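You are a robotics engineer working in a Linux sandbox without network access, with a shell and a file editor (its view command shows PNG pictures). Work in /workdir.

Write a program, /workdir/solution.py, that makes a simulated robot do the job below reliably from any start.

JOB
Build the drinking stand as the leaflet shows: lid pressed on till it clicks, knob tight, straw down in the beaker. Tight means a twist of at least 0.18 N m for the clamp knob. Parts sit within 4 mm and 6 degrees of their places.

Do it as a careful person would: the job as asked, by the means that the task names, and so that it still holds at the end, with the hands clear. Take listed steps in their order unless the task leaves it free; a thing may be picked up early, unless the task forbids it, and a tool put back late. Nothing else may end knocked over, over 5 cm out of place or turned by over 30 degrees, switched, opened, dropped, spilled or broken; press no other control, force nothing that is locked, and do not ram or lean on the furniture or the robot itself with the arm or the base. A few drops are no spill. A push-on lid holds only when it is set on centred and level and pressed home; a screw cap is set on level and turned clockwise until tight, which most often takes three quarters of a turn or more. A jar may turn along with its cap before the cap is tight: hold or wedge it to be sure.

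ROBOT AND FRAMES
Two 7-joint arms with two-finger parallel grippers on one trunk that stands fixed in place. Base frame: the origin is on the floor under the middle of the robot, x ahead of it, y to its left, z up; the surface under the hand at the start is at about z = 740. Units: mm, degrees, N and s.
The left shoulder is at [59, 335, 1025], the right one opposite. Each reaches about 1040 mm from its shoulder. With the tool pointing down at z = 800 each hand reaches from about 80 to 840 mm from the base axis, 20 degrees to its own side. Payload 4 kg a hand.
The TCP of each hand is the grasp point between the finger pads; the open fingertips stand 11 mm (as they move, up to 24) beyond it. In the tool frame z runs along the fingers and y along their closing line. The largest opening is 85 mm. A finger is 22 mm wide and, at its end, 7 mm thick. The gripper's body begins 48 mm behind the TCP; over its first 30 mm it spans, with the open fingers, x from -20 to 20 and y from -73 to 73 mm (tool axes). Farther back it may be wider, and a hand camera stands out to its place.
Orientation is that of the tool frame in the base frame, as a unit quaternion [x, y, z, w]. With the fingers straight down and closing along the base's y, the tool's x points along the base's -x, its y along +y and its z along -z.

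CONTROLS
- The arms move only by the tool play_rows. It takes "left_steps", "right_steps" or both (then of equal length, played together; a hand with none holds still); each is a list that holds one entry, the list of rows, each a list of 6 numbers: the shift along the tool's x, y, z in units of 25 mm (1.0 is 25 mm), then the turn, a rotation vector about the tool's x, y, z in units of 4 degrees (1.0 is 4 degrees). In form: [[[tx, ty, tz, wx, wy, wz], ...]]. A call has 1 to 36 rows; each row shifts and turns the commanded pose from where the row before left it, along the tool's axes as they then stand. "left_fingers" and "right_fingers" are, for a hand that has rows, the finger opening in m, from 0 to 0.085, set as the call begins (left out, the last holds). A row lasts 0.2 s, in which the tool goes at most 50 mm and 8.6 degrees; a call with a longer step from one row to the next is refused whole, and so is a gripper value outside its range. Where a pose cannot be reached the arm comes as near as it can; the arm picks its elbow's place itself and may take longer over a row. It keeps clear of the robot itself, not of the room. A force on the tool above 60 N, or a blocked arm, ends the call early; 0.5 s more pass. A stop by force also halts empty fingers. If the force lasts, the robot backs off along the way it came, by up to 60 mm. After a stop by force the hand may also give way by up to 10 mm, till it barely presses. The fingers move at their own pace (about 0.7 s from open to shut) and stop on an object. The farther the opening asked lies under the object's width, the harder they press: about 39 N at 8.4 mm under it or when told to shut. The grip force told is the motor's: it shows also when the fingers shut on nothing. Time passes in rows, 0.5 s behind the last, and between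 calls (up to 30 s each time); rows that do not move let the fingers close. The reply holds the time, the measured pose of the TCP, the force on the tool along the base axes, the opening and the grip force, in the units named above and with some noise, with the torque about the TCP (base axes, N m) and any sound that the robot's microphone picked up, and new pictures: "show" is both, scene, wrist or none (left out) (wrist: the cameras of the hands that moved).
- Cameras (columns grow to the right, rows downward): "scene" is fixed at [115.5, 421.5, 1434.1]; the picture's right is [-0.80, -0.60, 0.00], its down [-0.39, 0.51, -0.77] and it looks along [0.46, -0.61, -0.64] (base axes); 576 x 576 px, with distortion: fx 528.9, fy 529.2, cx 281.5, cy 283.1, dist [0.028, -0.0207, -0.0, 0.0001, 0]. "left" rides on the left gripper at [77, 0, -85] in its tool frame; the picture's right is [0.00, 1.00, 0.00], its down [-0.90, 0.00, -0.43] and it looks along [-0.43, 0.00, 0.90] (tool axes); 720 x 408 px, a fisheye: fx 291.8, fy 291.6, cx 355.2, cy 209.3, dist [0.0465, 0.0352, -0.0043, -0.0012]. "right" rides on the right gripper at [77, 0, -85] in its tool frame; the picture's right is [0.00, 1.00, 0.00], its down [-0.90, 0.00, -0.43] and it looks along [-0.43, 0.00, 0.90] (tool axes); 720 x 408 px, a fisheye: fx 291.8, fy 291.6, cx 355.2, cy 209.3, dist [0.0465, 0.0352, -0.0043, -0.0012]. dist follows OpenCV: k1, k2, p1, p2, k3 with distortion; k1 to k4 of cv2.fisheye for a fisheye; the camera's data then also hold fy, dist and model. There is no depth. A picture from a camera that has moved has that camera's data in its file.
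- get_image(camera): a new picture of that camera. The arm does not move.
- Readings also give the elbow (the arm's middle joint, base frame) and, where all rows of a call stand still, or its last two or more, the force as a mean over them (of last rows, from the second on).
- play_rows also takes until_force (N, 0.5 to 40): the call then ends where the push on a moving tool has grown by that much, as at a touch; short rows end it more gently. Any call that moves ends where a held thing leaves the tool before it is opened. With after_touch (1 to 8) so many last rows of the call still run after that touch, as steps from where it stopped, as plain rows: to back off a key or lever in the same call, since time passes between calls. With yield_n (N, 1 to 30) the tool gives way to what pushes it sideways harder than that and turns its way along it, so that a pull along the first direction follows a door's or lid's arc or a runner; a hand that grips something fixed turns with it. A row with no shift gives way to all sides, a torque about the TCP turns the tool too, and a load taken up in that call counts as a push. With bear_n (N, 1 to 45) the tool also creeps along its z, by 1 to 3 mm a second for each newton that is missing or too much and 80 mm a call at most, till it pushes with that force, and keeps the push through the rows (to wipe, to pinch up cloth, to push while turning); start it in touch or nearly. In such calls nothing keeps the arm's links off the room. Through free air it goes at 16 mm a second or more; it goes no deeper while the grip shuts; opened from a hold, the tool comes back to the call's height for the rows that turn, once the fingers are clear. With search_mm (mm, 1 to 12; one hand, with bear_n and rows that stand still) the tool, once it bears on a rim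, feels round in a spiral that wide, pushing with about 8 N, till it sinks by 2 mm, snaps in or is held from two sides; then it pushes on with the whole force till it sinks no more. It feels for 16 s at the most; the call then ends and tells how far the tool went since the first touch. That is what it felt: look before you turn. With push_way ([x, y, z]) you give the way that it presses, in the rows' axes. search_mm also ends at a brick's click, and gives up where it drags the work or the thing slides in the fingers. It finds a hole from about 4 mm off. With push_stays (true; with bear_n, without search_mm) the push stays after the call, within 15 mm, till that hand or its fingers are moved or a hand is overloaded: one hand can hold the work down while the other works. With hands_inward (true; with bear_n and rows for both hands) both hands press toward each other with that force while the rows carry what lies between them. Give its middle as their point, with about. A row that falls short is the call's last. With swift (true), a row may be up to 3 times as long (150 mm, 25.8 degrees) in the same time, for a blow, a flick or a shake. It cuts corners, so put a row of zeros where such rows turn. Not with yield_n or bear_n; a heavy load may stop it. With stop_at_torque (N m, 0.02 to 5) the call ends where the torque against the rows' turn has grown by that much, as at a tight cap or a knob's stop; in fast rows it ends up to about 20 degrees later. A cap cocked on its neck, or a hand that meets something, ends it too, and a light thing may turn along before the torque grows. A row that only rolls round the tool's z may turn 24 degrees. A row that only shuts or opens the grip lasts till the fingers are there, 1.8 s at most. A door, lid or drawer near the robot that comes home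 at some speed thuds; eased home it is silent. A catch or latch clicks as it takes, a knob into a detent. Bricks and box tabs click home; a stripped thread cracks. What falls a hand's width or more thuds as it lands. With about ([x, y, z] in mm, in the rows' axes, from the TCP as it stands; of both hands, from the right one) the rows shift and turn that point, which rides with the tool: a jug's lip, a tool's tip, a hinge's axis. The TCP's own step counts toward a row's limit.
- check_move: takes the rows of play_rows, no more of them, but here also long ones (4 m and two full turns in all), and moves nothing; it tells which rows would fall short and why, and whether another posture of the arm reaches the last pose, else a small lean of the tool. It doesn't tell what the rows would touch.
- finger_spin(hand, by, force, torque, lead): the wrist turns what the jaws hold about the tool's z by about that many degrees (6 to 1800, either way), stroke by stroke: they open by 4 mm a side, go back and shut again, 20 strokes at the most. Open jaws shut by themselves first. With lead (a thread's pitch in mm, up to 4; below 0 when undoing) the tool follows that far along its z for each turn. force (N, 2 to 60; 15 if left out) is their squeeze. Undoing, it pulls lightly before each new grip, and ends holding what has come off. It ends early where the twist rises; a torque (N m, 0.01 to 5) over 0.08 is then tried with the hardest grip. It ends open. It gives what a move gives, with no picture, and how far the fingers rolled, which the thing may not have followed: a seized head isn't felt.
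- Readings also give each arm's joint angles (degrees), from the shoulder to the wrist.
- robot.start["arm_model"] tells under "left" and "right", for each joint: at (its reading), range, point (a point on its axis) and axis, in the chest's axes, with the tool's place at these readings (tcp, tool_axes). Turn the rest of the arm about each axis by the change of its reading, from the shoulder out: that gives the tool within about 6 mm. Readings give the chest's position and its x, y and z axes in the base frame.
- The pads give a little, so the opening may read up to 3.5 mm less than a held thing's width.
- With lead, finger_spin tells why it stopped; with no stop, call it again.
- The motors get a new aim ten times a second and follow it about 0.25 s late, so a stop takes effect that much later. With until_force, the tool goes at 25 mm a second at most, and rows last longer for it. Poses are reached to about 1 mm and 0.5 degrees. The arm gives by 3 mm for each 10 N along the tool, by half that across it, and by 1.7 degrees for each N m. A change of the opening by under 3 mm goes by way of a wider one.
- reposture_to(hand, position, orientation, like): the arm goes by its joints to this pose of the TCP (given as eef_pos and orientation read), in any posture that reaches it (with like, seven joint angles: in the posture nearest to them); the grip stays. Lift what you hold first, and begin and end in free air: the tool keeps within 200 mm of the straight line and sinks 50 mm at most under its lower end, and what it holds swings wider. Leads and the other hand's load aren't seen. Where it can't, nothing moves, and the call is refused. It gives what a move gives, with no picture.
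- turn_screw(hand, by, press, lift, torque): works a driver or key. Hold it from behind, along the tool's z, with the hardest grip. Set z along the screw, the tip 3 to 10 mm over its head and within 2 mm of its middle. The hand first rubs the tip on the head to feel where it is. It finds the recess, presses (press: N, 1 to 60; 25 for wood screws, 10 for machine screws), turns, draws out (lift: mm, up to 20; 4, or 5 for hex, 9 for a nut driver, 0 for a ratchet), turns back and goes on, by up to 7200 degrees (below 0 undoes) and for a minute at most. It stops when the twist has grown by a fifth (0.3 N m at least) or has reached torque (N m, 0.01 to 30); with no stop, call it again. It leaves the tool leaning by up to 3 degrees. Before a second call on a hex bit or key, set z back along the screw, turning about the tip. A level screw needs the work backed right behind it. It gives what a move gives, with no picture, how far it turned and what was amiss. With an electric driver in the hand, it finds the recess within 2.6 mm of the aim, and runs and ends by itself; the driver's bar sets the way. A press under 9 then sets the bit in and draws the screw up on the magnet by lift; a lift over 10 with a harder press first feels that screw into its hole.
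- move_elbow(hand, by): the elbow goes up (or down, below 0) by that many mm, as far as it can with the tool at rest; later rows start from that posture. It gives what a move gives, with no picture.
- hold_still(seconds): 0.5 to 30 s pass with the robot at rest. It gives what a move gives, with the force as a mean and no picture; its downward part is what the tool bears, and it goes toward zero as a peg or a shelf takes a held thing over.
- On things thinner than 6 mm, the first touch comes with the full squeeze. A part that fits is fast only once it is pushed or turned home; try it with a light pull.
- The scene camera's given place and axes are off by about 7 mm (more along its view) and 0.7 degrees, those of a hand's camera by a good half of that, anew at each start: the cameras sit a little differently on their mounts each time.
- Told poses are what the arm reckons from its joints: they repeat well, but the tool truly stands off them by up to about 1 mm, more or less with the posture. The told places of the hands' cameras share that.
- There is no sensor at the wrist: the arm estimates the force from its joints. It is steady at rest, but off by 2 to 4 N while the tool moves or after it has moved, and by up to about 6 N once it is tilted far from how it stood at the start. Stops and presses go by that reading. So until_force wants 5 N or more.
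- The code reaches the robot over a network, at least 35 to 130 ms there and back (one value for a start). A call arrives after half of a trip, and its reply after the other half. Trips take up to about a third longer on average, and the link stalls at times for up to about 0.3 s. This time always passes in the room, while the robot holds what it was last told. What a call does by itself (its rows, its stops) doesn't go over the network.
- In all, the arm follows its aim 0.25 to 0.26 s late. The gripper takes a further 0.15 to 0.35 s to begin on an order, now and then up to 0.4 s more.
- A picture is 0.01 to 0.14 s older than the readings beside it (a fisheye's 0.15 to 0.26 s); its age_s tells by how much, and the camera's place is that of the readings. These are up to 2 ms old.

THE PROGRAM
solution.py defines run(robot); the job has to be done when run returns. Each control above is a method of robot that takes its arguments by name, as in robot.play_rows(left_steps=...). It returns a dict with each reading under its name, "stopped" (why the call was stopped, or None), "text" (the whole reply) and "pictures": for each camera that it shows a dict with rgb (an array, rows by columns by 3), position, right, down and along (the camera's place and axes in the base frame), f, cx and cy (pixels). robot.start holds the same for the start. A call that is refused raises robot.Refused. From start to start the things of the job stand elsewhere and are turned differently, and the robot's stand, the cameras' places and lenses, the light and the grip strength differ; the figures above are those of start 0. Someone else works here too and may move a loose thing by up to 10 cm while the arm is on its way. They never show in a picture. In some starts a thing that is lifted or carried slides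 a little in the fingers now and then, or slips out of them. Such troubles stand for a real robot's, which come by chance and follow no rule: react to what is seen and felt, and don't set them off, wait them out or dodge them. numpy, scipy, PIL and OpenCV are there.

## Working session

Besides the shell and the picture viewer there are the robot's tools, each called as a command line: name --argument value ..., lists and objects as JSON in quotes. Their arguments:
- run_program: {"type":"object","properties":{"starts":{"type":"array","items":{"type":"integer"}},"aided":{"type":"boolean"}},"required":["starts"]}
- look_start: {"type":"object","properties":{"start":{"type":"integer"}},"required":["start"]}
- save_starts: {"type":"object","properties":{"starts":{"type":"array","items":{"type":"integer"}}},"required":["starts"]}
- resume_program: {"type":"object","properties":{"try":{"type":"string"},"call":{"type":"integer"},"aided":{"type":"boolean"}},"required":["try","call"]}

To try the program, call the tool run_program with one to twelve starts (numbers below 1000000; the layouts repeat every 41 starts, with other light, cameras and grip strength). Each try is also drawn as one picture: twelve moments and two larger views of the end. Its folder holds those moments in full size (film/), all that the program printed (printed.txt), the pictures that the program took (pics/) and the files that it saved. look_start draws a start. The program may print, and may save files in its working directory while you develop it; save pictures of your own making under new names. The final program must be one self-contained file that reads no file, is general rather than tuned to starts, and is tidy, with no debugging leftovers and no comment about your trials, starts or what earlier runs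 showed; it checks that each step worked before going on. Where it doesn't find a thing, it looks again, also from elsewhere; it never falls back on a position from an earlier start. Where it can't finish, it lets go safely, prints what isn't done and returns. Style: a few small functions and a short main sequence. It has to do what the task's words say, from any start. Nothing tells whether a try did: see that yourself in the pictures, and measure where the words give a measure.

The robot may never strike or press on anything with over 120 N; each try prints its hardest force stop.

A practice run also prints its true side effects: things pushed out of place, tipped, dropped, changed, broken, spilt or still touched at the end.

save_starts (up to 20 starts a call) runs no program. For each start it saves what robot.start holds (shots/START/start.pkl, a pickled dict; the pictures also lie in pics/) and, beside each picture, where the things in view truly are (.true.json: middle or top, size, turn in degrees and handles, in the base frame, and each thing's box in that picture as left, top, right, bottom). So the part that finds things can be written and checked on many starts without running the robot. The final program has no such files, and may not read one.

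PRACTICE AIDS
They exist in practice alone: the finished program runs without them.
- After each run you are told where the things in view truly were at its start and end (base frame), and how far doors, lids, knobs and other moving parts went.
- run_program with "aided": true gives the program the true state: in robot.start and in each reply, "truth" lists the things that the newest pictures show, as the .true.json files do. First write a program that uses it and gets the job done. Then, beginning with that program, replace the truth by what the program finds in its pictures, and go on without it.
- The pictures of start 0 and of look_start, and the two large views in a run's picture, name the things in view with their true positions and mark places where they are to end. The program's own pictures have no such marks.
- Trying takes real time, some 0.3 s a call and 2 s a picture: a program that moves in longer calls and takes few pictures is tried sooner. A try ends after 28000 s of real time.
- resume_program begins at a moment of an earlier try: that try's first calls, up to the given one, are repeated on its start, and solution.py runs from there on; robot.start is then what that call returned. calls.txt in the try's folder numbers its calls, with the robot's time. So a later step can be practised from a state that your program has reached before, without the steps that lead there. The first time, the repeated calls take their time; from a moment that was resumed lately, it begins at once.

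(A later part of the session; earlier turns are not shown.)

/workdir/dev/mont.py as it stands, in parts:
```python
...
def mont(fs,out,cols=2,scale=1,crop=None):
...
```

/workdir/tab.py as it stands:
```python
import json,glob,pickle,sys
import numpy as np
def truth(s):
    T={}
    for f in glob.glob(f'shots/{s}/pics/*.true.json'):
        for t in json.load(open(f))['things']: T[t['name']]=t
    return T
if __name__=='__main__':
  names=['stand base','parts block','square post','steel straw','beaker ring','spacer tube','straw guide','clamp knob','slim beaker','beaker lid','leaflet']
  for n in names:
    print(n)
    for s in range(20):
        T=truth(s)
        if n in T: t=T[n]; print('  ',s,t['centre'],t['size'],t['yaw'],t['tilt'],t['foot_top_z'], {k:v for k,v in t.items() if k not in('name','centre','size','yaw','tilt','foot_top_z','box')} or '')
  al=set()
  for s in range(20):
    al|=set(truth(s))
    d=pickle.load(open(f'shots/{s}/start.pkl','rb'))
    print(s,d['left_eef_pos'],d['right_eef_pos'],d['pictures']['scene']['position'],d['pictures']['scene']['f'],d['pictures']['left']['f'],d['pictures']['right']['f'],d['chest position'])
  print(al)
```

View /workdir/start0/pics/000_right.png

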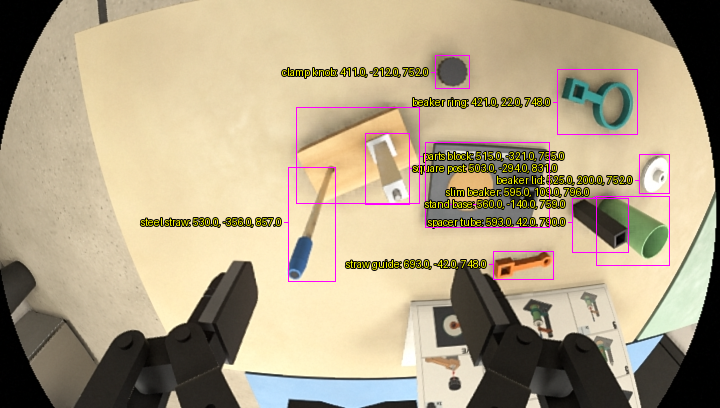

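View /workdir/start0/pics/000_left.png

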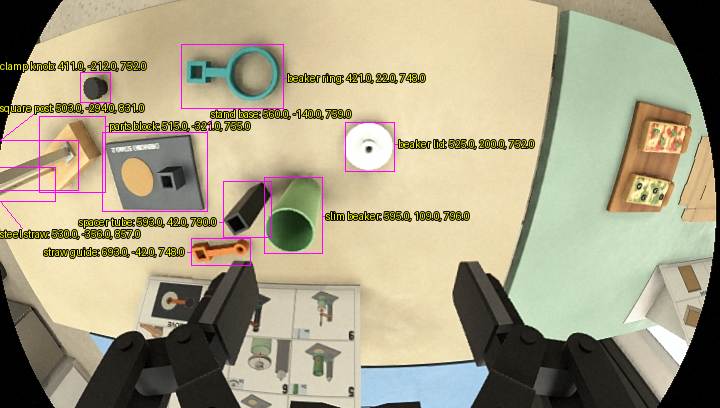

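```bash
cd /workdir; python tab.py | cut -c1-200 | head -260; ls runs/007_start0/pics | head -50; cat dev/mont.py
```

```text
stand base
   0 [560.0, -140.0, 759.0] [170.0, 120.0, 38.0] -90.0 0 [740.0, 778.0] 
   1 [510.0, -40.0, 759.0] [170.0, 120.0, 38.0] -90.0 0 [740.0, 778.0] 
   2 [510.0, -140.0, 759.0] [170.0, 120.0, 38.0] -90.0 0 [740.0, 778.0] 
   3 [510.0, -140.0, 759.0] [170.0, 120.0, 38.0] -90.0 0 [740.0, 778.0] 
   4 [610.0, -190.0, 759.0] [170.0, 120.0, 38.0] -90.0 0 [740.0, 778.0] 
   5 [560.0, -40.0, 759.0] [170.0, 120.0, 38.0] -90.0 0 [740.0, 778.0] 
   6 [560.0, -90.0, 759.0] [170.0, 120.0, 38.0] -90.0 0 [740.0, 778.0] 
   7 [660.0, -190.0, 759.0] [170.0, 120.0, 38.0] -90.0 0 [740.0, 778.0] 
   8 [560.0, -40.0, 759.0] [170.0, 120.0, 38.0] -90.0 0 [740.0, 778.0] 
   9 [660.0, -190.0, 759.0] [170.0, 120.0, 38.0] -90.0 0 [740.0, 778.0] 
   10 [510.0, -40.0, 759.0] [170.0, 120.0, 38.0] -90.0 0 [740.0, 778.0] 
   11 [510.0, -90.0, 759.0] [170.0, 120.0, 38.0] -90.0 0 [740.0, 778.0] 
   12 [610.0, 10.0, 759.0] [170.0, 120.0, 38.0] -90.0 0 [740.0, 778.0] 
   13 [610.0, -90.0, 759.0] [170.0, 120.0, 38.0] -90.0 0 [740.0, 778.0] 
   14 [560.0, -140.0, 759.0] [170.0, 120.0, 38.0] -90.0 0 [740.0, 778.0] 
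   15 [560.0, 10.0, 759.0] [170.0, 120.0, 38.0] -90.0 0 [740.0, 778.0] 
   16 [610.0, -190.0, 759.0] [170.0, 120.0, 38.0] -90.0 0 [740.0, 778.0] 
   17 [460.0, -140.0, 759.0] [170.0, 120.0, 38.0] -90.0 0 [740.0, 778.0] 
   18 [510.0, 10.0, 759.0] [170.0, 120.0, 38.0] -90.0 0 [740.0, 778.0] 
   19 [560.0, -140.0, 759.0] [170.0, 120.0, 38.0] -90.0 0 [740.0, 778.0] 
parts block
   0 [515.0, -321.0, 755.0] [130.0, 70.0, 30.0] -66.0 0 [740.0, 770.0] 
   1 [517.0, -237.0, 755.0] [130.0, 70.0, 30.0] -75.0 0 [740.0, 770.0] 
   2 [599.0, -392.0, 755.0] [130.0, 70.0, 30.0] -60.0 0 [740.0, 770.0] 
   3 [530.0, -347.0, 755.0] [130.0, 70.0, 30.0] -67.0 0 [740.0, 770.0] 
   4 [672.0, -396.0, 755.0] [130.0, 70.0, 30.0] -113.0 0 [740.0, 770.0] 
   5 [633.0, -224.0, 755.0] [130.0, 70.0, 30.0] -115.0 0 [740.0, 770.0] 
   6 [629.0, -306.0, 755.0] [130.0, 70.0, 30.0] -61.0 0 [740.0, 770.0] 
   7 [701.0, -373.0, 755.0] [130.0, 70.0, 30.0] -85.0 0 [740.0, 770.0] 
   8 [697.0, -292.0, 755.0] [130.0, 70.0, 30.0] -113.0 0 [740.0, 770.0] 
   9 [678.0, -407.0, 755.0] [130.0, 70.0, 30.0] -91.0 0 [740.0, 770.0] 
   10 [577.0, -267.0, 755.0] [130.0, 70.0, 30.0] -88.0 0 [740.0, 770.0] 
   11 [535.0, -284.0, 755.0] [130.0, 70.0, 30.0] -56.0 0 [740.0, 770.0] 
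   12 [702.0, -276.0, 755.0] [130.0, 70.0, 30.0] -96.0 0 [740.0, 770.0] 
   13 [728.0, -257.0, 755.0] [130.0, 70.0, 30.0] -95.0 0 [740.0, 770.0] 
   14 [683.0, -418.0, 755.0] [130.0, 70.0, 30.0] -55.0 0 [740.0, 770.0] 
   15 [479.0, -250.0, 755.0] [130.0, 70.0, 30.0] -87.0 0 [740.0, 770.0] 
   16 [698.0, -480.0, 755.0] [130.0, 70.0, 30.0] -106.0 0 [740.0, 770.0] 
   17 [605.0, -396.0, 755.0] [130.0, 70.0, 30.0] -115.0 0 [740.0, 770.0] 
   18 [521.0, -236.0, 755.0] [130.0, 70.0, 30.0] -67.0 0 [740.0, 770.0] 
   19 [549.0, -445.0, 755.0] [130.0, 70.0, 30.0] -68.0 0 [740.0, 770.0] 
square post
   0 [503.0, -294.0, 831.0] [28.0, 28.0, 173.0] -66.0 0 [745.0, 918.0] 
   1 [509.0, -208.0, 831.0] [28.0, 28.0, 173.0] -75.0 0 [745.0, 918.0] 
   2 [584.0, -366.0, 831.0] [28.0, 28.0, 173.0] -60.0 0 [745.0, 918.0] 
   3 [518.0, -320.0, 831.0] [28.0, 28.0, 173.0] -67.0 0 [745.0, 918.0] 
   4 [684.0, -369.0, 831.0] [28.0, 28.0, 173.0] -113.0 0 [745.0, 918.0] 
   5 [645.0, -197.0, 831.0] [28.0, 28.0, 173.0] -115.0 0 [745.0, 918.0] 
   6 [615.0, -280.0, 831.0] [28.0, 28.0, 173.0] -61.0 0 [745.0, 918.0] 
   7 [698.0, -343.0, 831.0] [28.0, 28.0, 173.0] -85.0 0 [745.0, 918.0] 
   8 [709.0, -264.0, 831.0] [28.0, 28.0, 173.0] -113.0 0 [745.0, 918.0] 
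   9 [679.0, -377.0, 831.0] [28.0, 28.0, 173.0] -91.0 0 [745.0, 918.0] 
   10 [575.0, -237.0, 831.0] [28.0, 28.0, 173.0] -88.0 0 [745.0, 918.0] 
   11 [518.0, -259.0, 831.0] [28.0, 28.0, 173.0] -56.0 0 [745.0, 918.0] 
   12 [705.0, -246.0, 831.0] [28.0, 28.0, 173.0] -96.0 0 [745.0, 918.0] 
   13 [731.0, -228.0, 831.0] [28.0, 28.0, 173.0] -95.0 0 [745.0, 918.0] 
   14 [665.0, -393.0, 831.0] [28.0, 28.0, 173.0] -55.0 0 [745.0, 918.0] 
   15 [478.0, -220.0, 831.0] [28.0, 28.0, 173.0] -87.0 0 [745.0, 918.0] 
   16 [707.0, -451.0, 831.0] [28.0, 28.0, 173.0] -106.0 0 [745.0, 918.0] 
   17 [618.0, -368.0, 831.0] [28.0, 28.0, 173.0] -115.0 0 [745.0, 918.0] 
   18 [509.0, -208.0, 831.0] [28.0, 28.0, 173.0] -67.0 0 [745.0, 918.0] 
   19 [538.0, -418.0, 831.0] [28.0, 28.0, 173.0] -68.0 0 [745.0, 918.0] 
steel straw
   0 [530.0, -356.0, 857.0] [11.0, 11.0, 225.0] -66.0 2 [744.0, 969.0] 
   1 [526.0, -274.0, 857.0] [11.0, 11.0, 225.0] -75.0 2 [744.0, 969.0] 
   2 [617.0, -426.0, 857.0] [11.0, 11.0, 225.0] -60.0 2 [744.0, 969.0] 
   3 [544.0, -383.0, 857.0] [11.0, 11.0, 225.0] -67.0 2 [744.0, 969.0] 
   4 [656.0, -431.0, 857.0] [11.0, 11.0, 225.0] -113.0 2 [744.0, 969.0] 
   5 [616.0, -258.0, 857.0] [11.0, 11.0, 225.0] -115.0 2 [744.0, 969.0] 
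   6 [647.0, -340.0, 857.0] [11.0, 11.0, 225.0] -61.0 2 [744.0, 969.0] 
   7 [703.0, -411.0, 857.0] [11.0, 11.0, 225.0] -85.0 2 [744.0, 969.0] 
   8 [681.0, -326.0, 857.0] [11.0, 11.0, 225.0] -113.0 2 [744.0, 969.0] 
   9 [677.0, -445.0, 857.0] [11.0, 11.0, 225.0] -91.0 2 [744.0, 969.0] 
   10 [577.0, -305.0, 857.0] [11.0, 11.0, 225.0] -88.0 2 [744.0, 969.0] 
   11 [555.0, -316.0, 857.0] [11.0, 11.0, 225.0] -56.0 2 [744.0, 969.0] 
   12 [697.0, -314.0, 857.0] [11.0, 11.0, 225.0] -96.0 2 [744.0, 969.0] 
   13 [724.0, -295.0, 857.0] [11.0, 11.0, 225.0] -95.0 2 [744.0, 969.0] 
   14 [704.0, -450.0, 857.0] [11.0, 11.0, 225.0] -55.0 2 [744.0, 969.0] 
   15 [481.0, -288.0, 857.0] [11.0, 11.0, 225.0] -87.0 2 [744.0, 969.0] 
   16 [686.0, -516.0, 857.0] [11.0, 11.0, 225.0] -106.0 2 [744.0, 969.0] 
   17 [588.0, -430.0, 857.0] [11.0, 11.0, 225.0] -115.0 2 [744.0, 969.0] 
   18 [535.0, -271.0, 857.0] [11.0, 11.0, 225.0] -67.0 2 [744.0, 969.0] 
   19 [562.0, -481.0, 857.0] [11.0, 11.0, 225.0] -68.0 2 [744.0, 969.0] 
beaker ring
   0 [421.0, 22.0, 748.0] [127.0, 69.0, 16.0] 82.0 0 [740.0, 756.0] 
   1 [404.0, 115.0, 748.0] [127.0, 69.0, 16.0] -4.0 0 [740.0, 756.0] 
   2 [362.0, 50.0, 748.0] [127.0, 69.0, 16.0] -21.0 0 [740.0, 756.0] 
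   3 [369.0, 9.0, 748.0] [127.0, 69.0, 16.0] -127.0 0 [740.0, 756.0] 
   4 [613.0, 107.0, 748.0] [127.0, 69.0, 16.0] -153.0 0 [740.0, 756.0] 
   5 [419.0, 144.0, 748.0] [127.0, 69.0, 16.0] 11.0 0 [740.0, 756.0] 
   6 [707.0, 167.0, 748.0] [127.0, 69.0, 16.0] 29.0 0 [740.0, 756.0] 
   7 [530.0, 62.0, 748.0] [127.0, 69.0, 16.0] 89.0 0 [740.0, 756.0] 
   8 [401.0, 78.0, 748.0] [127.0, 69.0, 16.0] 75.0 0 [740.0, 756.0] 
   9 [523.0, 39.0, 748.0] [127.0, 69.0, 16.0] 66.0 0 [740.0, 756.0] 
   10 [359.0, 135.0, 748.0] [127.0, 69.0, 16.0] -28.0 0 [740.0, 756.0] 
   11 [344.0, -163.0, 748.0] [127.0, 69.0, 16.0] -127.0 0 [740.0, 756.0] 
   12 [538.0, 190.0, 748.0] [127.0, 69.0, 16.0] 87.0 0 [740.0, 756.0] 
   13 [578.0, 315.0, 748.0] [127.0, 69.0, 16.0] -35.0 0 [740.0, 756.0] 
   14 [429.0, 138.0, 748.0] [127.0, 69.0, 16.0] -168.0 0 [740.0, 756.0] 
   15 [468.0, 239.0, 748.0] [127.0, 69.0, 16.0] -60.0 0 [740.0, 756.0] 
   16 [481.0, -18.0, 748.0] [127.0, 69.0, 16.0] -85.0 0 [740.0, 756.0] 
   17 [362.0, 119.0, 748.0] [127.0, 69.0, 16.0] 0.0 0 [740.0, 756.0] 
   18 [333.0, 121.0, 748.0] [127.0, 69.0, 16.0] -163.0 0 [740.0, 756.0] 
   19 [467.0, 93.0, 748.0] [127.0, 69.0, 16.0] 9.0 0 [740.0, 756.0] 
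spacer tube
   0 [593.0, 42.0, 790.0] [25.0, 25.0, 100.0] -64.0 0 [740.0, 840.0] 
   1 [535.0, 92.0, 790.0] [25.0, 25.0, 100.0] -117.0 0 [740.0, 840.0] 
   2 [540.0, 14.0, 790.0] [25.0, 25.0, 100.0] -88.0 0 [740.0, 840.0] 
   3 [470.0, 57.0, 790.0] [25.0, 25.0, 100.0] -108.0 0 [740.0, 840.0] 
   4 [592.0, -73.0, 790.0] [25.0, 25.0, 100.0] -91.0 0 [740.0, 840.0] 
   5 [536.0, 126.0, 790.0] [25.0, 25.0, 100.0] -105.0 0 [740.0, 840.0] 
   6 [549.0, 68.0, 790.0] [25.0, 25.0, 100.0] -125.0 0 [740.0, 840.0] 
   7 [630.0, 52.0, 790.0] [25.0, 25.0, 100.0] -106.0 0 [740.0, 840.0] 
   8 [571.0, 99.0, 790.0] [25.0, 25.0, 100.0] -62.0 0 [740.0, 840.0] 
   9 [721.0, -34.0, 790.0] [25.0, 25.0, 100.0] -59.0 0 [740.0, 840.0] 
   10 [551.0, 181.0, 790.0] [25.0, 25.0, 100.0] -55.0 0 [740.0, 840.0] 
   11 [543.0, 73.0, 790.0] [25.0, 25.0, 100.0] -85.0 0 [740.0, 840.0] 
   12 [746.0, 180.0, 790.0] [25.0, 25.0, 100.0] -104.0 0 [740.0, 840.0] 
   13 [596.0, 57.0, 790.0] [25.0, 25.0, 100.0] -52.0 0 [740.0, 840.0] 
   14 [562.0, 57.0, 790.0] [25.0, 25.0, 100.0] -75.0 0 [740.0, 840.0] 
   15 [642.0, 178.0, 790.0] [25.0, 25.0, 100.0] -120.0 0 [740.0, 840.0] 
   16 [700.0, 34.0, 790.0] [25.0, 25.0, 100.0] -69.0 0 [740.0, 840.0] 
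   17 [540.0, 13.0, 790.0] [25.0, 25.0, 100.0] -75.0 0 [740.0, 840.0] 
   18 [632.0, 203.0, 790.0] [25.0, 25.0, 100.0] -107.0 0 [740.0, 840.0] 
   19 [647.0, -13.0, 790.0] [25.0, 25.0, 100.0] -94.0 0 [740.0, 840.0] 
straw guide
   0 [693.0, -42.0, 748.0] [103.0, 29.0, 16.0] 100.0 0 [740.0, 756.0] 
   1 [649.0, 4.0, 748.0] [103.0, 29.0, 16.0] 63.0 0 [740.0, 756.0] 
   2 [338.0, -205.0, 748.0] [103.0, 29.0, 16.0] -50.0 0 [740.0, 756.0] 
   3 [363.0, -159.0, 748.0] [103.0, 29.0, 16.0] 21.0 0 [740.0, 756.0] 
   4 [468.0, -318.0, 748.0] [103.0, 29.0, 16.0] -180.0 0 [740.0, 756.0] 
   5 [392.0, -341.0, 748.0] [103.0, 29.0, 16.0] 32.0 0 [740.0, 756.0] 
   6 [418.0, -229.0, 748.0] [103.0, 29.0, 16.0] -4.0 0 [740.0, 756.0] 
   7 [554.0, -406.0, 748.0] [103.0, 29.0, 16.0] 54.0 0 [740.0, 756.0] 
   8 [568.0, -255.0, 748.0] [103.0, 29.0, 16.0] -145.0 0 [740.0, 756.0] 
   9 [504.0, -269.0, 748.0] [103.0, 29.0, 16.0] -179.0 0 [740.0, 756.0] 
   10 [340.0, -270.0, 748.0] [103.0, 29.0, 16.0] -100.0 0 [740.0, 756.0] 
   11 [432.0, -529.0, 748.0] [103.0, 29.0, 16.0] 47.0 0 [740.0, 756.0] 
   12 [463.0, -15.0, 748.0] [103.0, 29.0, 16.0] -145.0 0 [740.0, 756.0] 
   13 [460.0, -522.0, 748.0] [103.0, 29.0, 16.0] -9.0 0 [740.0, 756.0] 
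   14 [558.0, -333.0, 748.0] [103.0, 29.0, 16.0] 115.0 0 [740.0, 756.0] 
   15 [354.0, 153.0, 748.0] [103.0, 29.0, 16.0] 85.0 0 [740.0, 756.0] 
   16 [541.0, -470.0, 748.0] [103.0, 29.0, 16.0] -126.0 0 [740.0, 756.0] 
   17 [325.0, -393.0, 748.0] [103.0, 29.0, 16.0] 161.0 0 [740.0, 756.0] 
   18 [656.0, -213.0, 748.0] [103.0, 29.0, 16.0] -45.0 0 [740.0, 756.0] 
   19 [699.0, -459.0, 748.0] [103.0, 29.0, 16.0] -12.0 0 [740.0, 756.0] 
clamp knob
   0 [411.0, -212.0, 752.0] [34.0, 34.0, 25.0] -178.0 0 [740.0, 765.0] 
   1 [341.0, -200.0, 752.0] [34.0, 34.0, 25.0] 67.0 0 [740.0, 765.0] 
   2 [352.0, -589.0, 752.0] [34.0, 34.0, 25.0] -35.0 0 [740.0, 765.0] 
   3 [384.0, -592.0, 752.0] [34.0, 34.0, 25.0] 67.0 0 [740.0, 765.0] 
   4 [406.0, -554.0, 752.0] [34.0, 34.0, 25.0] 174.0 0 [740.0, 765.0] 
   5 [419.0, -196.0, 752.0] [34.0, 34.0, 25.0] 25.0 0 [740.0, 765.0] 
   6 [397.0, -330.0, 752.0] [34.0, 34.0, 25.0] 58.0 0 [740.0, 765.0] 
   7 [601.0, -492.0, 752.0] [34.0, 34.0, 25.0] 95.0 0 [740.0, 765.0] 
   8 [387.0, -295.0, 752.0] [34.0, 34.0, 25.0] -154.0 0 [740.0, 765.0] 
   9 [666.0, -599.0, 752.0] [34.0, 34.0, 25.0] -116.0 0 [740.0, 765.0] 
   10 [501.0, -240.0, 752.0] [34.0, 34.0, 25.0] -175.0 0 [740.0, 765.0] 
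   11 [623.0, -399.0, 752.0] [34.0, 34.0, 25.0] -166.0 0 [740.0, 765.0] 
   12 [423.0, -378.0, 752.0] [34.0, 34.0, 25.0] -113.0 0 [740.0, 765.0] 
   13 [557.0, -539.0, 752.0] [34.0, 34.0, 25.0] -131.0 0 [740.0, 765.0] 
   14 [362.0, -288.0, 752.0] [34.0, 34.0, 25.0] -4.0 0 [740.0, 765.0] 
   15 [513.0, -414.0, 752.0] [34.0, 34.0, 25.0] 148.0 0 [740.0, 765.0] 
   16 [576.0, -570.0, 752.0] [34.0, 34.0, 25.0] -37.0 0 [740.0, 765.0] 
   17 [435.0, -281.0, 752.0] [34.0, 34.0, 25.0] -154.0 0 [740.0, 765.0] 
   18 [345.0, -158.0, 752.0] [34.0, 34.0, 25.0] 6.0 0 [740.0, 765.0] 
   19 [378.0, -227.0, 752.0] [34.0, 34.0, 25.0] -5.0 0 [740.0, 765.0] 
slim beaker
   0 [595.0, 109.0, 796.0] [58.0, 58.0, 112.0] 5.0 0 [740.0, 852.0] 
   1 [659.0, 229.0, 796.0] [58.0, 58.0, 112.0] 79.0 0 [740.0, 852.0] 
   2 [396.0, 291.0, 796.0] [58.0, 58.0, 112.0] -158.0 0 [740.0, 852.0] 
   3 [331.0, 142.0, 796.0] [58.0, 58.0, 112.0] -114.0 0 [740.0, 852.0] 
   4 [753.0, 142.0, 796.0] [58.0, 58.0, 112.0] 144.0 0 [740.0, 852.0] 
   5 [594.0, 333.0, 796.0] [58.0, 58.0, 112.0] -131.0 0 [740.0, 852.0] 
   6 [675.0, -14.0, 796.0] [58.0, 58.0, 112.0] 118.0 0 [740.0, 852.0] 
   7 [499.0, 207.0, 796.0] [58.0, 58.0, 112.0] -39.0 0 [740.0, 852.0] 
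   8 [607.0, 226.0, 796.0] [58.0, 58.0, 112.0] 175.0 0 [740.0, 852.0] 
   9 [647.0, -21.0, 796.0] [58.0, 58.0, 112.0] 24.0 0 [740.0, 852.0] 
   10 [500.0, 108.0, 796.0] [58.0, 58.0, 112.0] 123.0 0 [740.0, 852.0] 
   11 [355.0, 61.0, 796.0] [58.0, 58.0, 112.0] 85.0 0 [740.0, 852.0] 
   12 [635.0, 321.0, 796.0] [58.0, 58.0, 112.0] -1.0 0 [740.0, 852.0] 
   13 [429.0, 145.0, 796.0] [58.0, 58.0, 112.0] 117.0 0 [740.0, 852.0] 
   14 [547.0, 293.0, 796.0] [58.0, 58.0, 112.0] 72.0 0 [740.0, 852.0] 
   15 [689.0, 92.0, 796.0] [58.0, 58.0, 112.0] 70.0 0 [740.0, 852.0] 
   16 [762.0, -48.0, 796.0] [58.0, 58.0, 112.0] -143.0 0 [740.0, 852.0] 
   17 [293.0, 235.0, 796.0] [58.0, 58.0, 112.0] 173.0 0 [740.0, 852.0] 
   18 [651.0, 83.0, 796.0] [58.0, 58.0, 112.0] -107.0 0 [740.0, 852.0] 
   19 [383.0, -136.0, 796.0] [58.0, 58.0, 112.0] 60.0 0 [740.0, 852.0] 
beaker lid
   0 [525.0, 200.0, 752.0] [64.0, 64.0, 25.0] 89.0 0 [740.0, 765.0] 
   1 [397.0, 222.0, 752.0] [64.0, 64.0, 25.0] 66.0 0 [740.0, 765.0] 
   2 [374.0, 191.0, 752.0] [64.0, 64.0, 25.0] -106.0 0 [740.0, 765.0] 
   3 [601.0, 102.0, 752.0] [64.0, 64.0, 25.0] -92.0 0 [740.0, 765.0] 
   4 [488.0, -25.0, 752.0] [64.0, 64.0, 25.0] -151.0 0 [740.0, 765.0] 
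   5 [482.0, 262.0, 752.0] [64.0, 64.0, 25.0] -125.0 0 [740.0, 765.0] 
   6 [396.0, 333.0, 752.0] [64.0, 64.0, 25.0] -81.0 0 [740.0, 765.0] 
   7 [741.0, 161.0, 752.0] [64.0, 64.0, 25.0] 27.0 0 [740.0, 765.0] 
   8 [450.0, 309.0, 752.0] [64.0, 64.0, 25.0] -163.0 0 [740.0, 765.0] 
   9 [505.0, 184.0, 752.0] [64.0, 64.0, 25.0] -18.0 0 [740.0, 765.0] 
   10 [447.0, 254.0, 752.0] [64.0, 64.0, 25.0] 25.0 0 [740.0, 765.0] 
   11 [362.0, 199.0, 752.0] [64.0, 64.0, 25.0] -173.0 0 [740.0, 765.0] 
   12 [399.0, 186.0, 752.0] [64.0, 64.0, 25.0] -75.0 0 [740.0, 765.0] 
   13 [593.0, 161.0, 752.0] [64.0, 64.0, 25.0] -159.0 0 [740.0, 765.0] 
   14 [704.0, 43.0, 752.0] [64.0, 64.0, 25.0] 39.0 0 [740.0, 765.0] 
   15 [579.0, 421.0, 752.0] [64.0, 64.0, 25.0] 7.0 0 [740.0, 765.0] 
   16 [675.0, 177.0, 752.0] [64.0, 64.0, 25.0] -19.0 0 [740.0, 765.0] 
   17 [364.0, 23.0, 752.0] [64.0, 64.0, 25.0] -85.0 0 [740.0, 765.0] 
   18 [489.0, 216.0, 752.0] [64.0, 64.0, 25.0] -143.0 0 [740.0, 765.0] 
   19 [641.0, 120.0, 752.0] [64.0, 64.0, 25.0] -95.0 0 [740.0, 765.0] 
leaflet
   1 [819.0, -7.0, 873.0] [420.0, 193.0, 265.0] -91.0 0 [740.0, 1005.0] 
   2 [829.0, -207.0, 873.0] [420.0, 193.0, 265.0] -85.0 0 [740.0, 1005.0] 
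   3 [783.0, -191.0, 873.0] [420.0, 193.0, 265.0] -89.0 0 [740.0, 1005.0] 
   8 [806.0, 47.0, 873.0] [420.0, 193.0, 265.0] -100.0 0 [740.0, 1005.0] 
   10 [765.0, -52.0, 873.0] [420.0, 193.0, 265.0] -93.0 0 [740.0, 1005.0] 
   11 [764.0, -49.0, 873.0] [420.0, 193.0, 265.0] -99.0 0 [740.0, 1005.0] 
   13 [912.0, -16.0, 873.0] [420.0, 193.0, 265.0] -96.0 0 [740.0, 1005.0] 
   17 [757.0, -33.0, 873.0] [420.0, 193.0, 265.0] -100.0 0 [740.0, 1005.0] 
   18 [821.0, 117.0, 873.0] [420.0, 193.0, 265.0] -87.0 0 [740.0, 1005.0] 
0 [511.4, 184.0, 1044.8] [500.5, -323.6, 1020.3] [ 115.5  421.5 1434.1] 528.9 291.8 291.8 [-0.1, -0.0, 1025.0]
1 [485.7, 244.2, 985.6] [425.7, -174.7, 1072.9] [ -49.  -868.8 1564.7] 777.3 291.8 291.8 [-0.0, -0.1, 1024.8]
2 [527.8, 129.5, 1030.8] [545.1, -418.6, 1001.9] [ -64.8  274.9 1625.9] 604.1 291.8 291.8 [0.0, 0.0, 1024.7]
3 [443.3, 119.6, 1061.0] [459.2, -291.2, 1027.8] [-149.4  345.8 1357.1] 638.3 291.8 291.8 [0.1, 0.1, 1024.8]
4 [543.5, 10.0, 1072.2] [424.4, -461.3, 1067.7] [  68.8 -984.1 1819. ] 777.3 291.8 291.8 [0.1, -0.1, 1024.9]
5 [429.2, 165.6, 1071.2] [468.5, -275.9, 1034.4] [ 538.9  734.2 1444.3] 532.0 291.8 291.8 [0.0, 0.0, 1024.8]
6 [509.4, 188.5, 1033.4] [417.3, -192.8, 1088.4] [ 408.  -571.7 1610.1] 519.0 291.8 291.8 [0.2, -0.0, 1024.8]
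7 [457.3, 48.7, 995.2] [475.7, -366.4, 1069.4] [  77.1  976.9 1992.7] 777.3 291.8 291.8 [0.0, 0.1, 1024.7]
8 [499.1, 215.3, 1034.5] [523.4, -291.5, 1012.5] [-486.3 -878.4 1912.1] 777.3 291.8 291.8 [-0.1, -0.2, 1024.7]
9 [374.6, 33.6, 1030.6] [469.4, -273.5, 1007.7] [ 221.2 -962.5 1408.8] 691.0 291.8 291.8 [0.0, -0.0, 1024.7]
10 [499.8, 213.6, 1059.7] [485.0, -245.1, 1057.8] [  72.9 -375.2 1600.9] 564.0 291.8 291.8 [-0.1, 0.1, 1024.9]
11 [373.3, 49.4, 1040.7] [502.7, -350.5, 1020.8] [ 296.4  596.1 1473.1] 640.2 291.8 291.8 [-0.0, 0.0, 1024.8]
12 [501.1, 210.3, 1054.5] [428.2, -167.3, 1060.9] [ -59.6 -476.7 1915.9] 677.9 291.8 291.8 [0.3, -0.0, 1024.6]
13 [528.4, 127.2, 1001.0] [540.3, -416.8, 1030.3] [  48.5 -792.6 1381.6] 644.7 291.8 291.8 [0.2, 0.1, 1024.8]
14 [453.9, 74.3, 1054.7] [559.3, -513.3, 996.0] [ 352.3  513.4 1520.5] 525.1 291.8 291.8 [0.0, -0.0, 1024.7]
15 [461.8, 286.5, 1088.1] [527.9, -125.8, 1007.6] [ 254.6  759.8 1483.5] 569.3 291.8 291.8 [-0.0, 0.0, 1024.8]
16 [448.6, 99.9, 1066.0] [503.6, -373.8, 981.2] [ 260.8 -349.  2128. ] 777.3 291.8 291.8 [0.0, 0.1, 1024.9]
17 [542.8, 27.8, 1065.8] [507.0, -488.5, 1066.2] [ 290.6  634.2 1354.1] 623.1 291.8 291.8 [-0.1, 0.1, 1024.7]
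18 [517.6, 166.0, 1021.4] [437.7, -139.0, 1048.9] [ 264.9 -644.  1399.5] 654.1 291.8 291.8 [-0.2, 0.2, 1024.7]
19 [458.2, 37.0, 985.4] [534.9, -462.9, 1037.5] [ 359.9 -157.4 1736.1] 542.0 291.8 291.8 [-0.1, -0.1, 1024.9]
{'spacer tube', 'straw guide', 'stand base', 'clamp knob', 'steel straw', 'parts block', 'beaker ring', 'slim beaker', 'leaflet', 'square post', 'beaker lid'}
000_left.json
000_left.png
000_right.json
000_right.png
000_scene.json
000_scene.png
016_right.json
016_right.png
027_right.json
027_right.png
040_right.json
040_right.png
048_right.json
048_right.png
056_right.json
056_right.png
061_right.json
061_right.png
077_right.json
077_right.png
086_right.json
086_right.png
100_right.json
100_right.png
111_right.json
111_right.png
import sys,glob,numpy as np,cv2
from PIL import Image
def mont(fs,out,cols=2,scale=1,crop=None):
    ims=[]
    for f in fs:
        im=np.array(Image.open(f).convert('RGB'))
        if crop: im=im[crop[1]:crop[3],crop[0]:crop[2]]
        im=cv2.resize(im,None,fx=scale,fy=scale,interpolation=cv2.INTER_CUBIC if scale>1 else cv2.INTER_AREA)
        cv2.putText(im,f.split('/')[-1][:-4],(4,14),0,0.5,(255,0,255),1); ims.append(im)
    h=max(i.shape[0] for i in ims); w=max(i.shape[1] for i in ims)
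    ims=[np.pad(i,((0,h-i.shape[0]),(0,w-i.shape[1]),(0,0))) for i in ims]
    while len(ims)%cols: ims.append(ims[0]*0)
    Image.fromarray(np.vstack([np.hstack(ims[i:i+cols]) for i in range(0,len(ims),cols)])).save(out)
```

```bash
cd /workdir; python -c "
import sys,glob; sys.path.insert(0,'dev')
from mont import mont
fs=sorted(f for f in glob.glob('runs/007_start0/pics/*right.png'))[1:]+sorted(glob.glob('runs/008_start0/pics/*right.png'))
print(len(fs),fs)
mont(fs[:6],'/tmp/a.png',cols=2,scale=1)
mont(fs[6:18],'/tmp/b.png',cols=3,scale=.8)
"
```

```text
20 ['runs/007_start0/pics/016_right.png', 'runs/007_start0/pics/027_right.png', 'runs/007_start0/pics/040_right.png', 'runs/007_start0/pics/048_right.png', 'runs/007_start0/pics/056_right.png', 'runs/007_start0/pics/061_right.png', 'runs/007_start0/pics/077_right.png', 'runs/007_start0/pics/086_right.png', 'runs/007_start0/pics/100_right.png', 'runs/007_start0/pics/111_right.png', 'runs/008_start0/pics/087_right.png', 'runs/008_start0/pics/105_right.png', 'runs/008_start0/pics/113_right.png', 'runs/008_start0/pics/131_right.png', 'runs/008_start0/pics/134_right.png', 'runs/008_start0/pics/147_right.png', 'runs/008_start0/pics/165_right.png', 'runs/008_start0/pics/172_right.png', 'runs/008_start0/pics/188_right.png', 'runs/008_start0/pics/191_right.png']
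```

View /tmp/a.png

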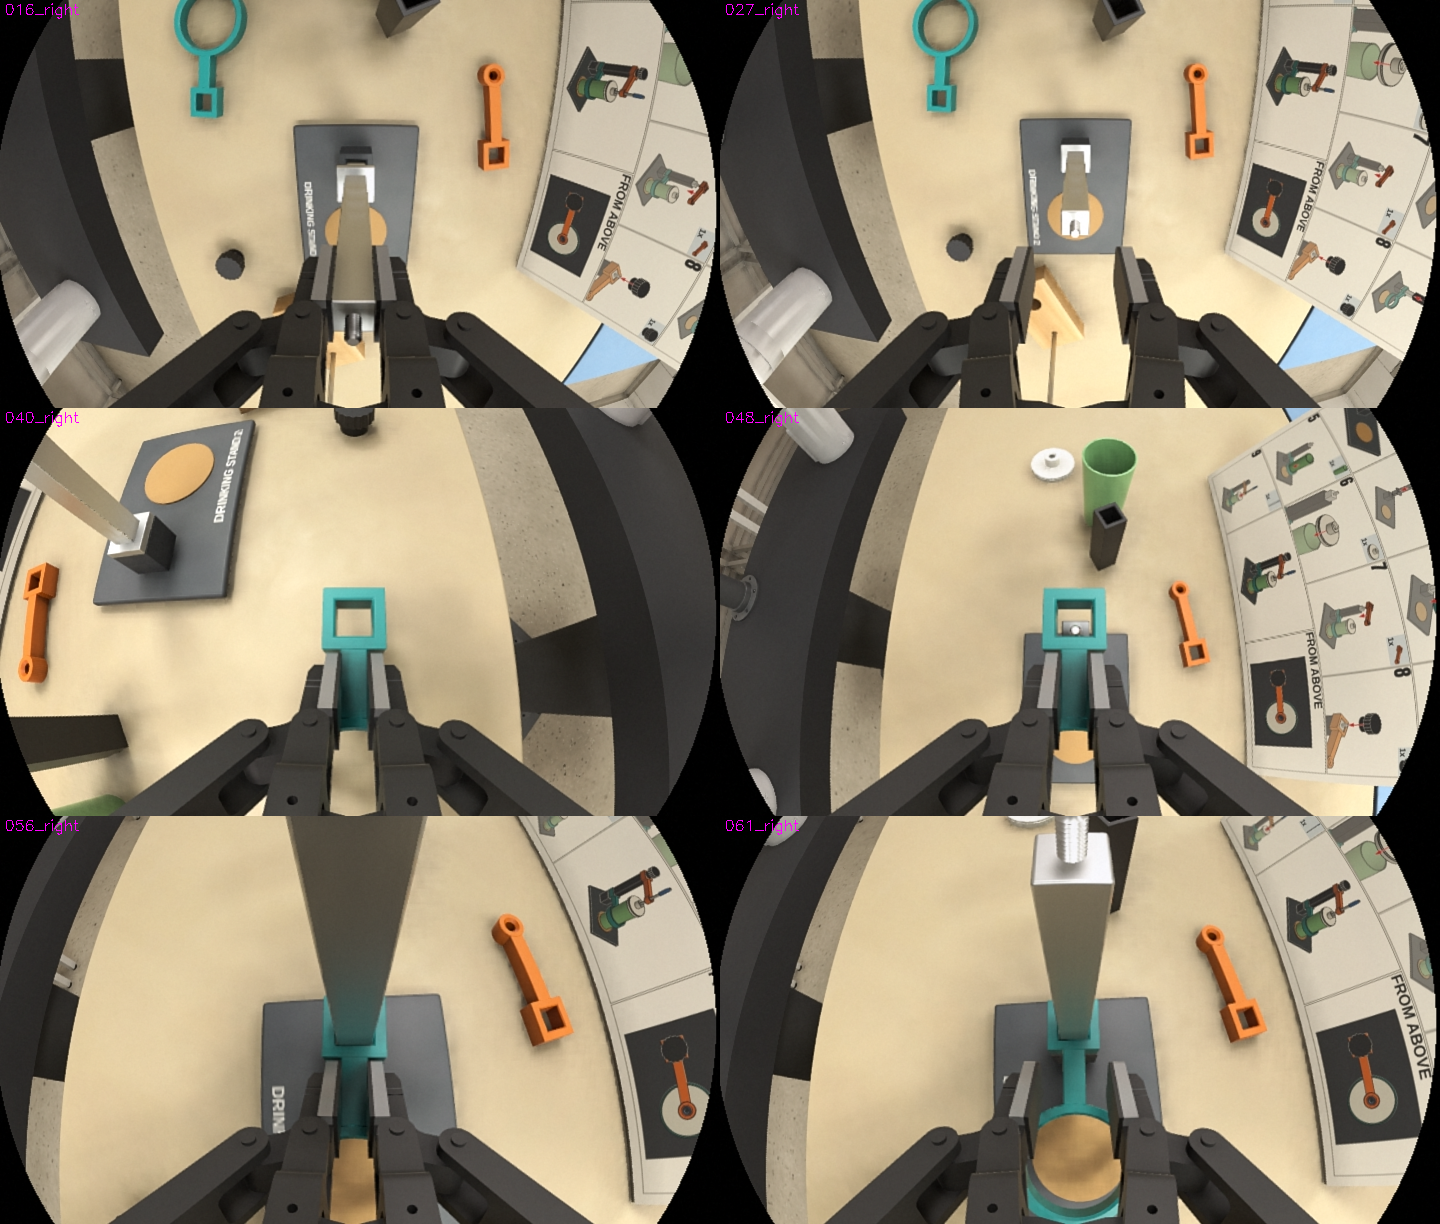

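View /tmp/b.png

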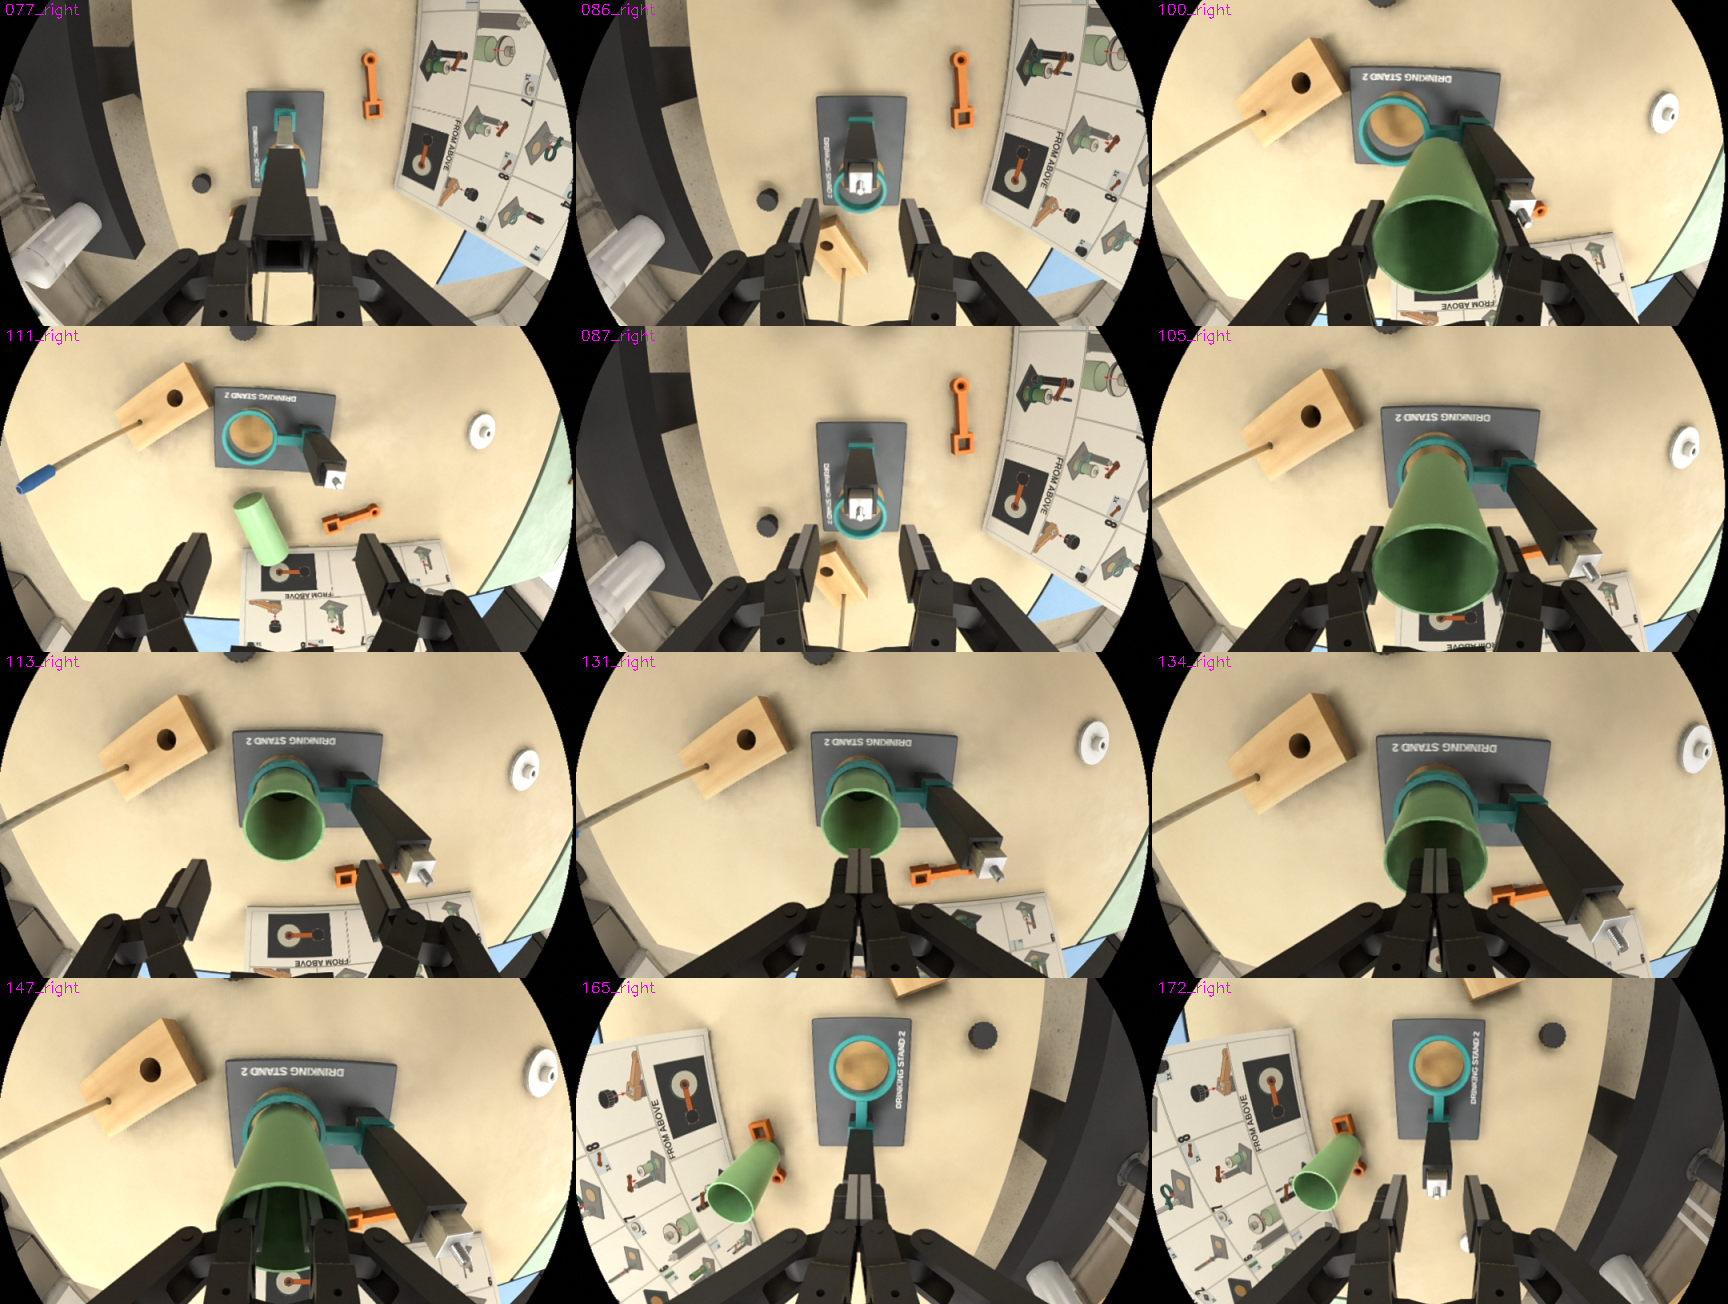

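```bash
cd /workdir; sed -n 100,120p runs/008_start0/calls.txt | cut -c1-220; ls runs/008_start0; grep -n "" runs/007_start0/printed.txt | tail -22 | cut -c1-330
```

```text
100 173.7 s play_rows
101 174.8 s play_rows
102 176.9 s play_rows
103 178.4 s play_rows
104 179.6 s play_rows
105 180.6 s hold_still
106 180.7 s get_image
107 184.4 s play_rows
108 185.5 s hold_still
109 185.5 s get_image
110 187.7 s play_rows
111 189.8 s play_rows
112 192.0 s play_rows
113 194.2 s play_rows
114 196.3 s play_rows
115 198.4 s play_rows
116 200.6 s play_rows
117 207.9 s play_rows
118 208.9 s play_rows
119 209.9 s hold_still
120 210.0 s get_image
calls.txt
film
film.png
pics
printed.txt
solution.py
63:   TRUE {'name': 'stand base', 'centre': [560.0, -140.0, 759.0], 'yaw': -90.0, 'tilt': 0, 'foot_top_z': [740.0, 778.0]}
64:right go [559.6 -89.3 980. ] err [-0.2  0.2  0. ] [0. 0. 0.] F [0.3, 0.2, -1.9] M [0.1, 0.01, 0.15] op 45.2 0.0  
65:right go [593.6 103.2 979.5] err [-1.4 -5.8 -0.5] [ 0.1 -0.3 -2.4] F [0.7, -1.8, -1.2] M [0.44, 0.17, 0.13] op 45.2 0.0  ['right hand out of reach, approached as far as the arm can: row 13 (row 13: joint 4 at its end (1 is at the shoulder); short by 6.0 mm and 2.0 degrees)']
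66:right grip [594.  103.2 979.2] err [ 0.4  0.  -0.3] [0. 0. 0.] F [-0.4, -0.8, -0.8] M [0.08, -0.05, 0.12] op 80.5 0.0  
67:right go [595.9 108.7 872. ] err [ 0.9 -0.3 -0. ] [-0.  -0.1 -0. ] F [0.8, -0.4, 0.8] M [0.05, 0.05, 0.15] op 80.5 0.1  
68:right go [595.2 108.9 841.2] err [ 0.2 -0.1 -0.8] [0. 0. 0.] F [0.2, 1.2, 1.2] M [0.0, -0.03, 0.18] op 80.5 0.0  
69:right grip [595.1 109.  841.7] err [ 0.1  0.  -0.3] [0. 0. 0.] F [0.4, 0.0, 0.0] M [0.19, 0.13, 0.13] op 56.9 38.3  
70:right go [595.6 108.7 876.9] err [ 0.6 -0.3 -0.1] [0. 0. 0.] F [0.3, -0.8, -2.3] M [0.14, 0.09, 0.14] op 56.9 38.5  
71:right go [594.8 108.2 972.2] err [ -0.2  -0.8 -77.8] [ 0.1 -0.1  0.1] F [0.5, 0.3, 0.4] M [-0.04, -0.02, 0.06] op 56.9 38.3  ['right hand out of reach, approached as far as the arm can: row 3 (row 3: joint 4 at its end (1 is at the shoulder); short by 8.0 mm and 0.0 degrees)']
72:right go [ 559.1 -166.8 1051.2] err [-0.9  1.2  1.2] [-0.1 -0.2  0. ] F [-0.2, 0.4, -1.4] M [0.0, -0.04, 0.17] op 56.3 38.3  
73:right go [ 561.7 -164.9  927.8] err [ 1.7  3.1 19.8] [ 2.3 -1.   0. ] F [-1.9, -4.5, 33.5] M [1.29, 0.52, 0.15] op 56.3 38.4  
74:right go [ 562.7 -165.1  927.9] err [ 2.7  2.9 78.9] [ 0.3 -0.2 -0. ] F [-0.1, -1.7, 1.1] M [0.25, 0.02, 0.31] op 56.3 37.9 stopped in row 2 (right hand): the force on the tool changed by as much as was asked; the commanded pose now lies on the row's line, as far along as the tool got ["stopped in row 2 (right hand): the forc
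75:right search [ 564.2 -165.8  927.4] err [ 1.5 -0.7 -0.5] [ 0.3 -0.   1.4] F [-0.1, -1.4, 5.9] M [0.37, 0.0, 0.2] op 56.3 37.8  ['the right tool went since the first touch: [1.3, -0.6, -0.3]']
76:right go [ 564.2 -166.2  927.4] err [ 0.  -0.4 78.4] [ 0.1 -0.3 -0. ] F [1.7, 0.0, 0.0] M [0.0, 0.24, 0.25] op 56.3 37.6 stopped in row 3 (right hand): the force on the tool changed by as much as was asked; the commanded pose now lies on the row's line, as far along as the tool got ["stopped in row 3 (right hand): the force o
77:nominal z 852.0049854498596
78:right go [ 563.7 -166.1  927.7] err [-0.5  0.1  5.7] [-0.3  0.2 -0.1] F [1.4, -1.2, 1.3] M [0.12, 0.27, 0.09] op 56.3 37.7 stopped in row 6 (right hand): the force on the tool changed by as much as was asked; the commanded pose now lies on the row's line, as far along as the tool got ["stopped in row 6 (right hand): the force
79:right held [ 563.7 -165.9  927.7] err [0.  0.2 0. ] [-0.   0.1  0. ] F [1.3, -1.2, 1.0] M [0.19, 0.25, 0.12] op 56.3 37.5  
80:right grip [ 563.7 -166.4  927.5] err [ 0.  -0.3 -0.2] [-0.2  0.5  0. ] F [-0.7, -2.7, -0.4] M [0.28, -0.05, 0.23] op 79.9 0.0  
81:right go [ 564.  -167.1  996.4] err [ 0.3 -1.  -1.3] [-0.1  0.2  0.1] F [0.4, 0.8, -1.2] M [0.0, 0.14, 0.17] op 79.9 0.0  
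82:   TRUE {'name': 'beaker ring', 'centre': [552.0, -172.0, 792.0], 'yaw': -93.0, 'tilt': 0, 'foot_top_z': [783.0, 800.0]}
83:   TRUE {'name': 'slim beaker', 'centre': [707.0, -191.0, 767.0], 'yaw': -89.0, 'tilt': 88, 'foot_top_z': [732.0, 801.0]}
84:   TRUE {'name': 'stand base', 'centre': [552.0, -173.0, 759.0], 'yaw': -93.0, 'tilt': 0, 'foot_top_z': [740.0, 778.0]}
```

```bash
cd /workdir; sed -n 1,3p runs/008_start0/calls.txt;  sed -n 66,100p runs/008_start0/calls.txt | tr '\n' ';'; cat runs/008_start0/pics/113_right.json | head -c 600
```

```text
1 2.3 s play_rows
2 3.1 s play_rows
3 5.6 s play_rows
66 126.1 s play_rows;67 127.1 s hold_still;68 127.2 s get_image;69 127.2 s check_move;70 127.3 s check_move;71 128.0 s play_rows;72 132.0 s play_rows;73 134.2 s play_rows;74 136.1 s play_rows;75 137.3 s play_rows;76 139.4 s play_rows;77 140.8 s play_rows;78 142.7 s play_rows;79 144.6 s play_rows;80 145.4 s play_rows;81 146.5 s play_rows;82 147.4 s play_rows;83 148.5 s hold_still;84 148.5 s get_image;85 151.8 s play_rows;86 153.5 s play_rows;87 154.6 s hold_still;88 156.7 s play_rows;89 157.7 s play_rows;90 158.7 s hold_still;91 158.8 s get_image;92 160.1 s play_rows;93 162.6 s play_rows;94 164.1 s play_rows;95 165.8 s play_rows;96 167.9 s play_rows;97 169.1 s play_rows;98 170.2 s play_rows;99 172.3 s play_rows;100 173.7 s play_rows;{"position": [483.1, -168.0, 1008.0], "right": [0.0024, 1.0, -0.001], "down": [0.9006, -0.0017, 0.4347], "along": [0.4347, -0.002, -0.9006], "f": 291.8, "cx": 355.2, "cy": 209.3, "fy": 291.6, "dist": [0.0465, 0.0352, -0.0043, -0.0012], "model": "fisheye", "age_s": 0.183}
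```

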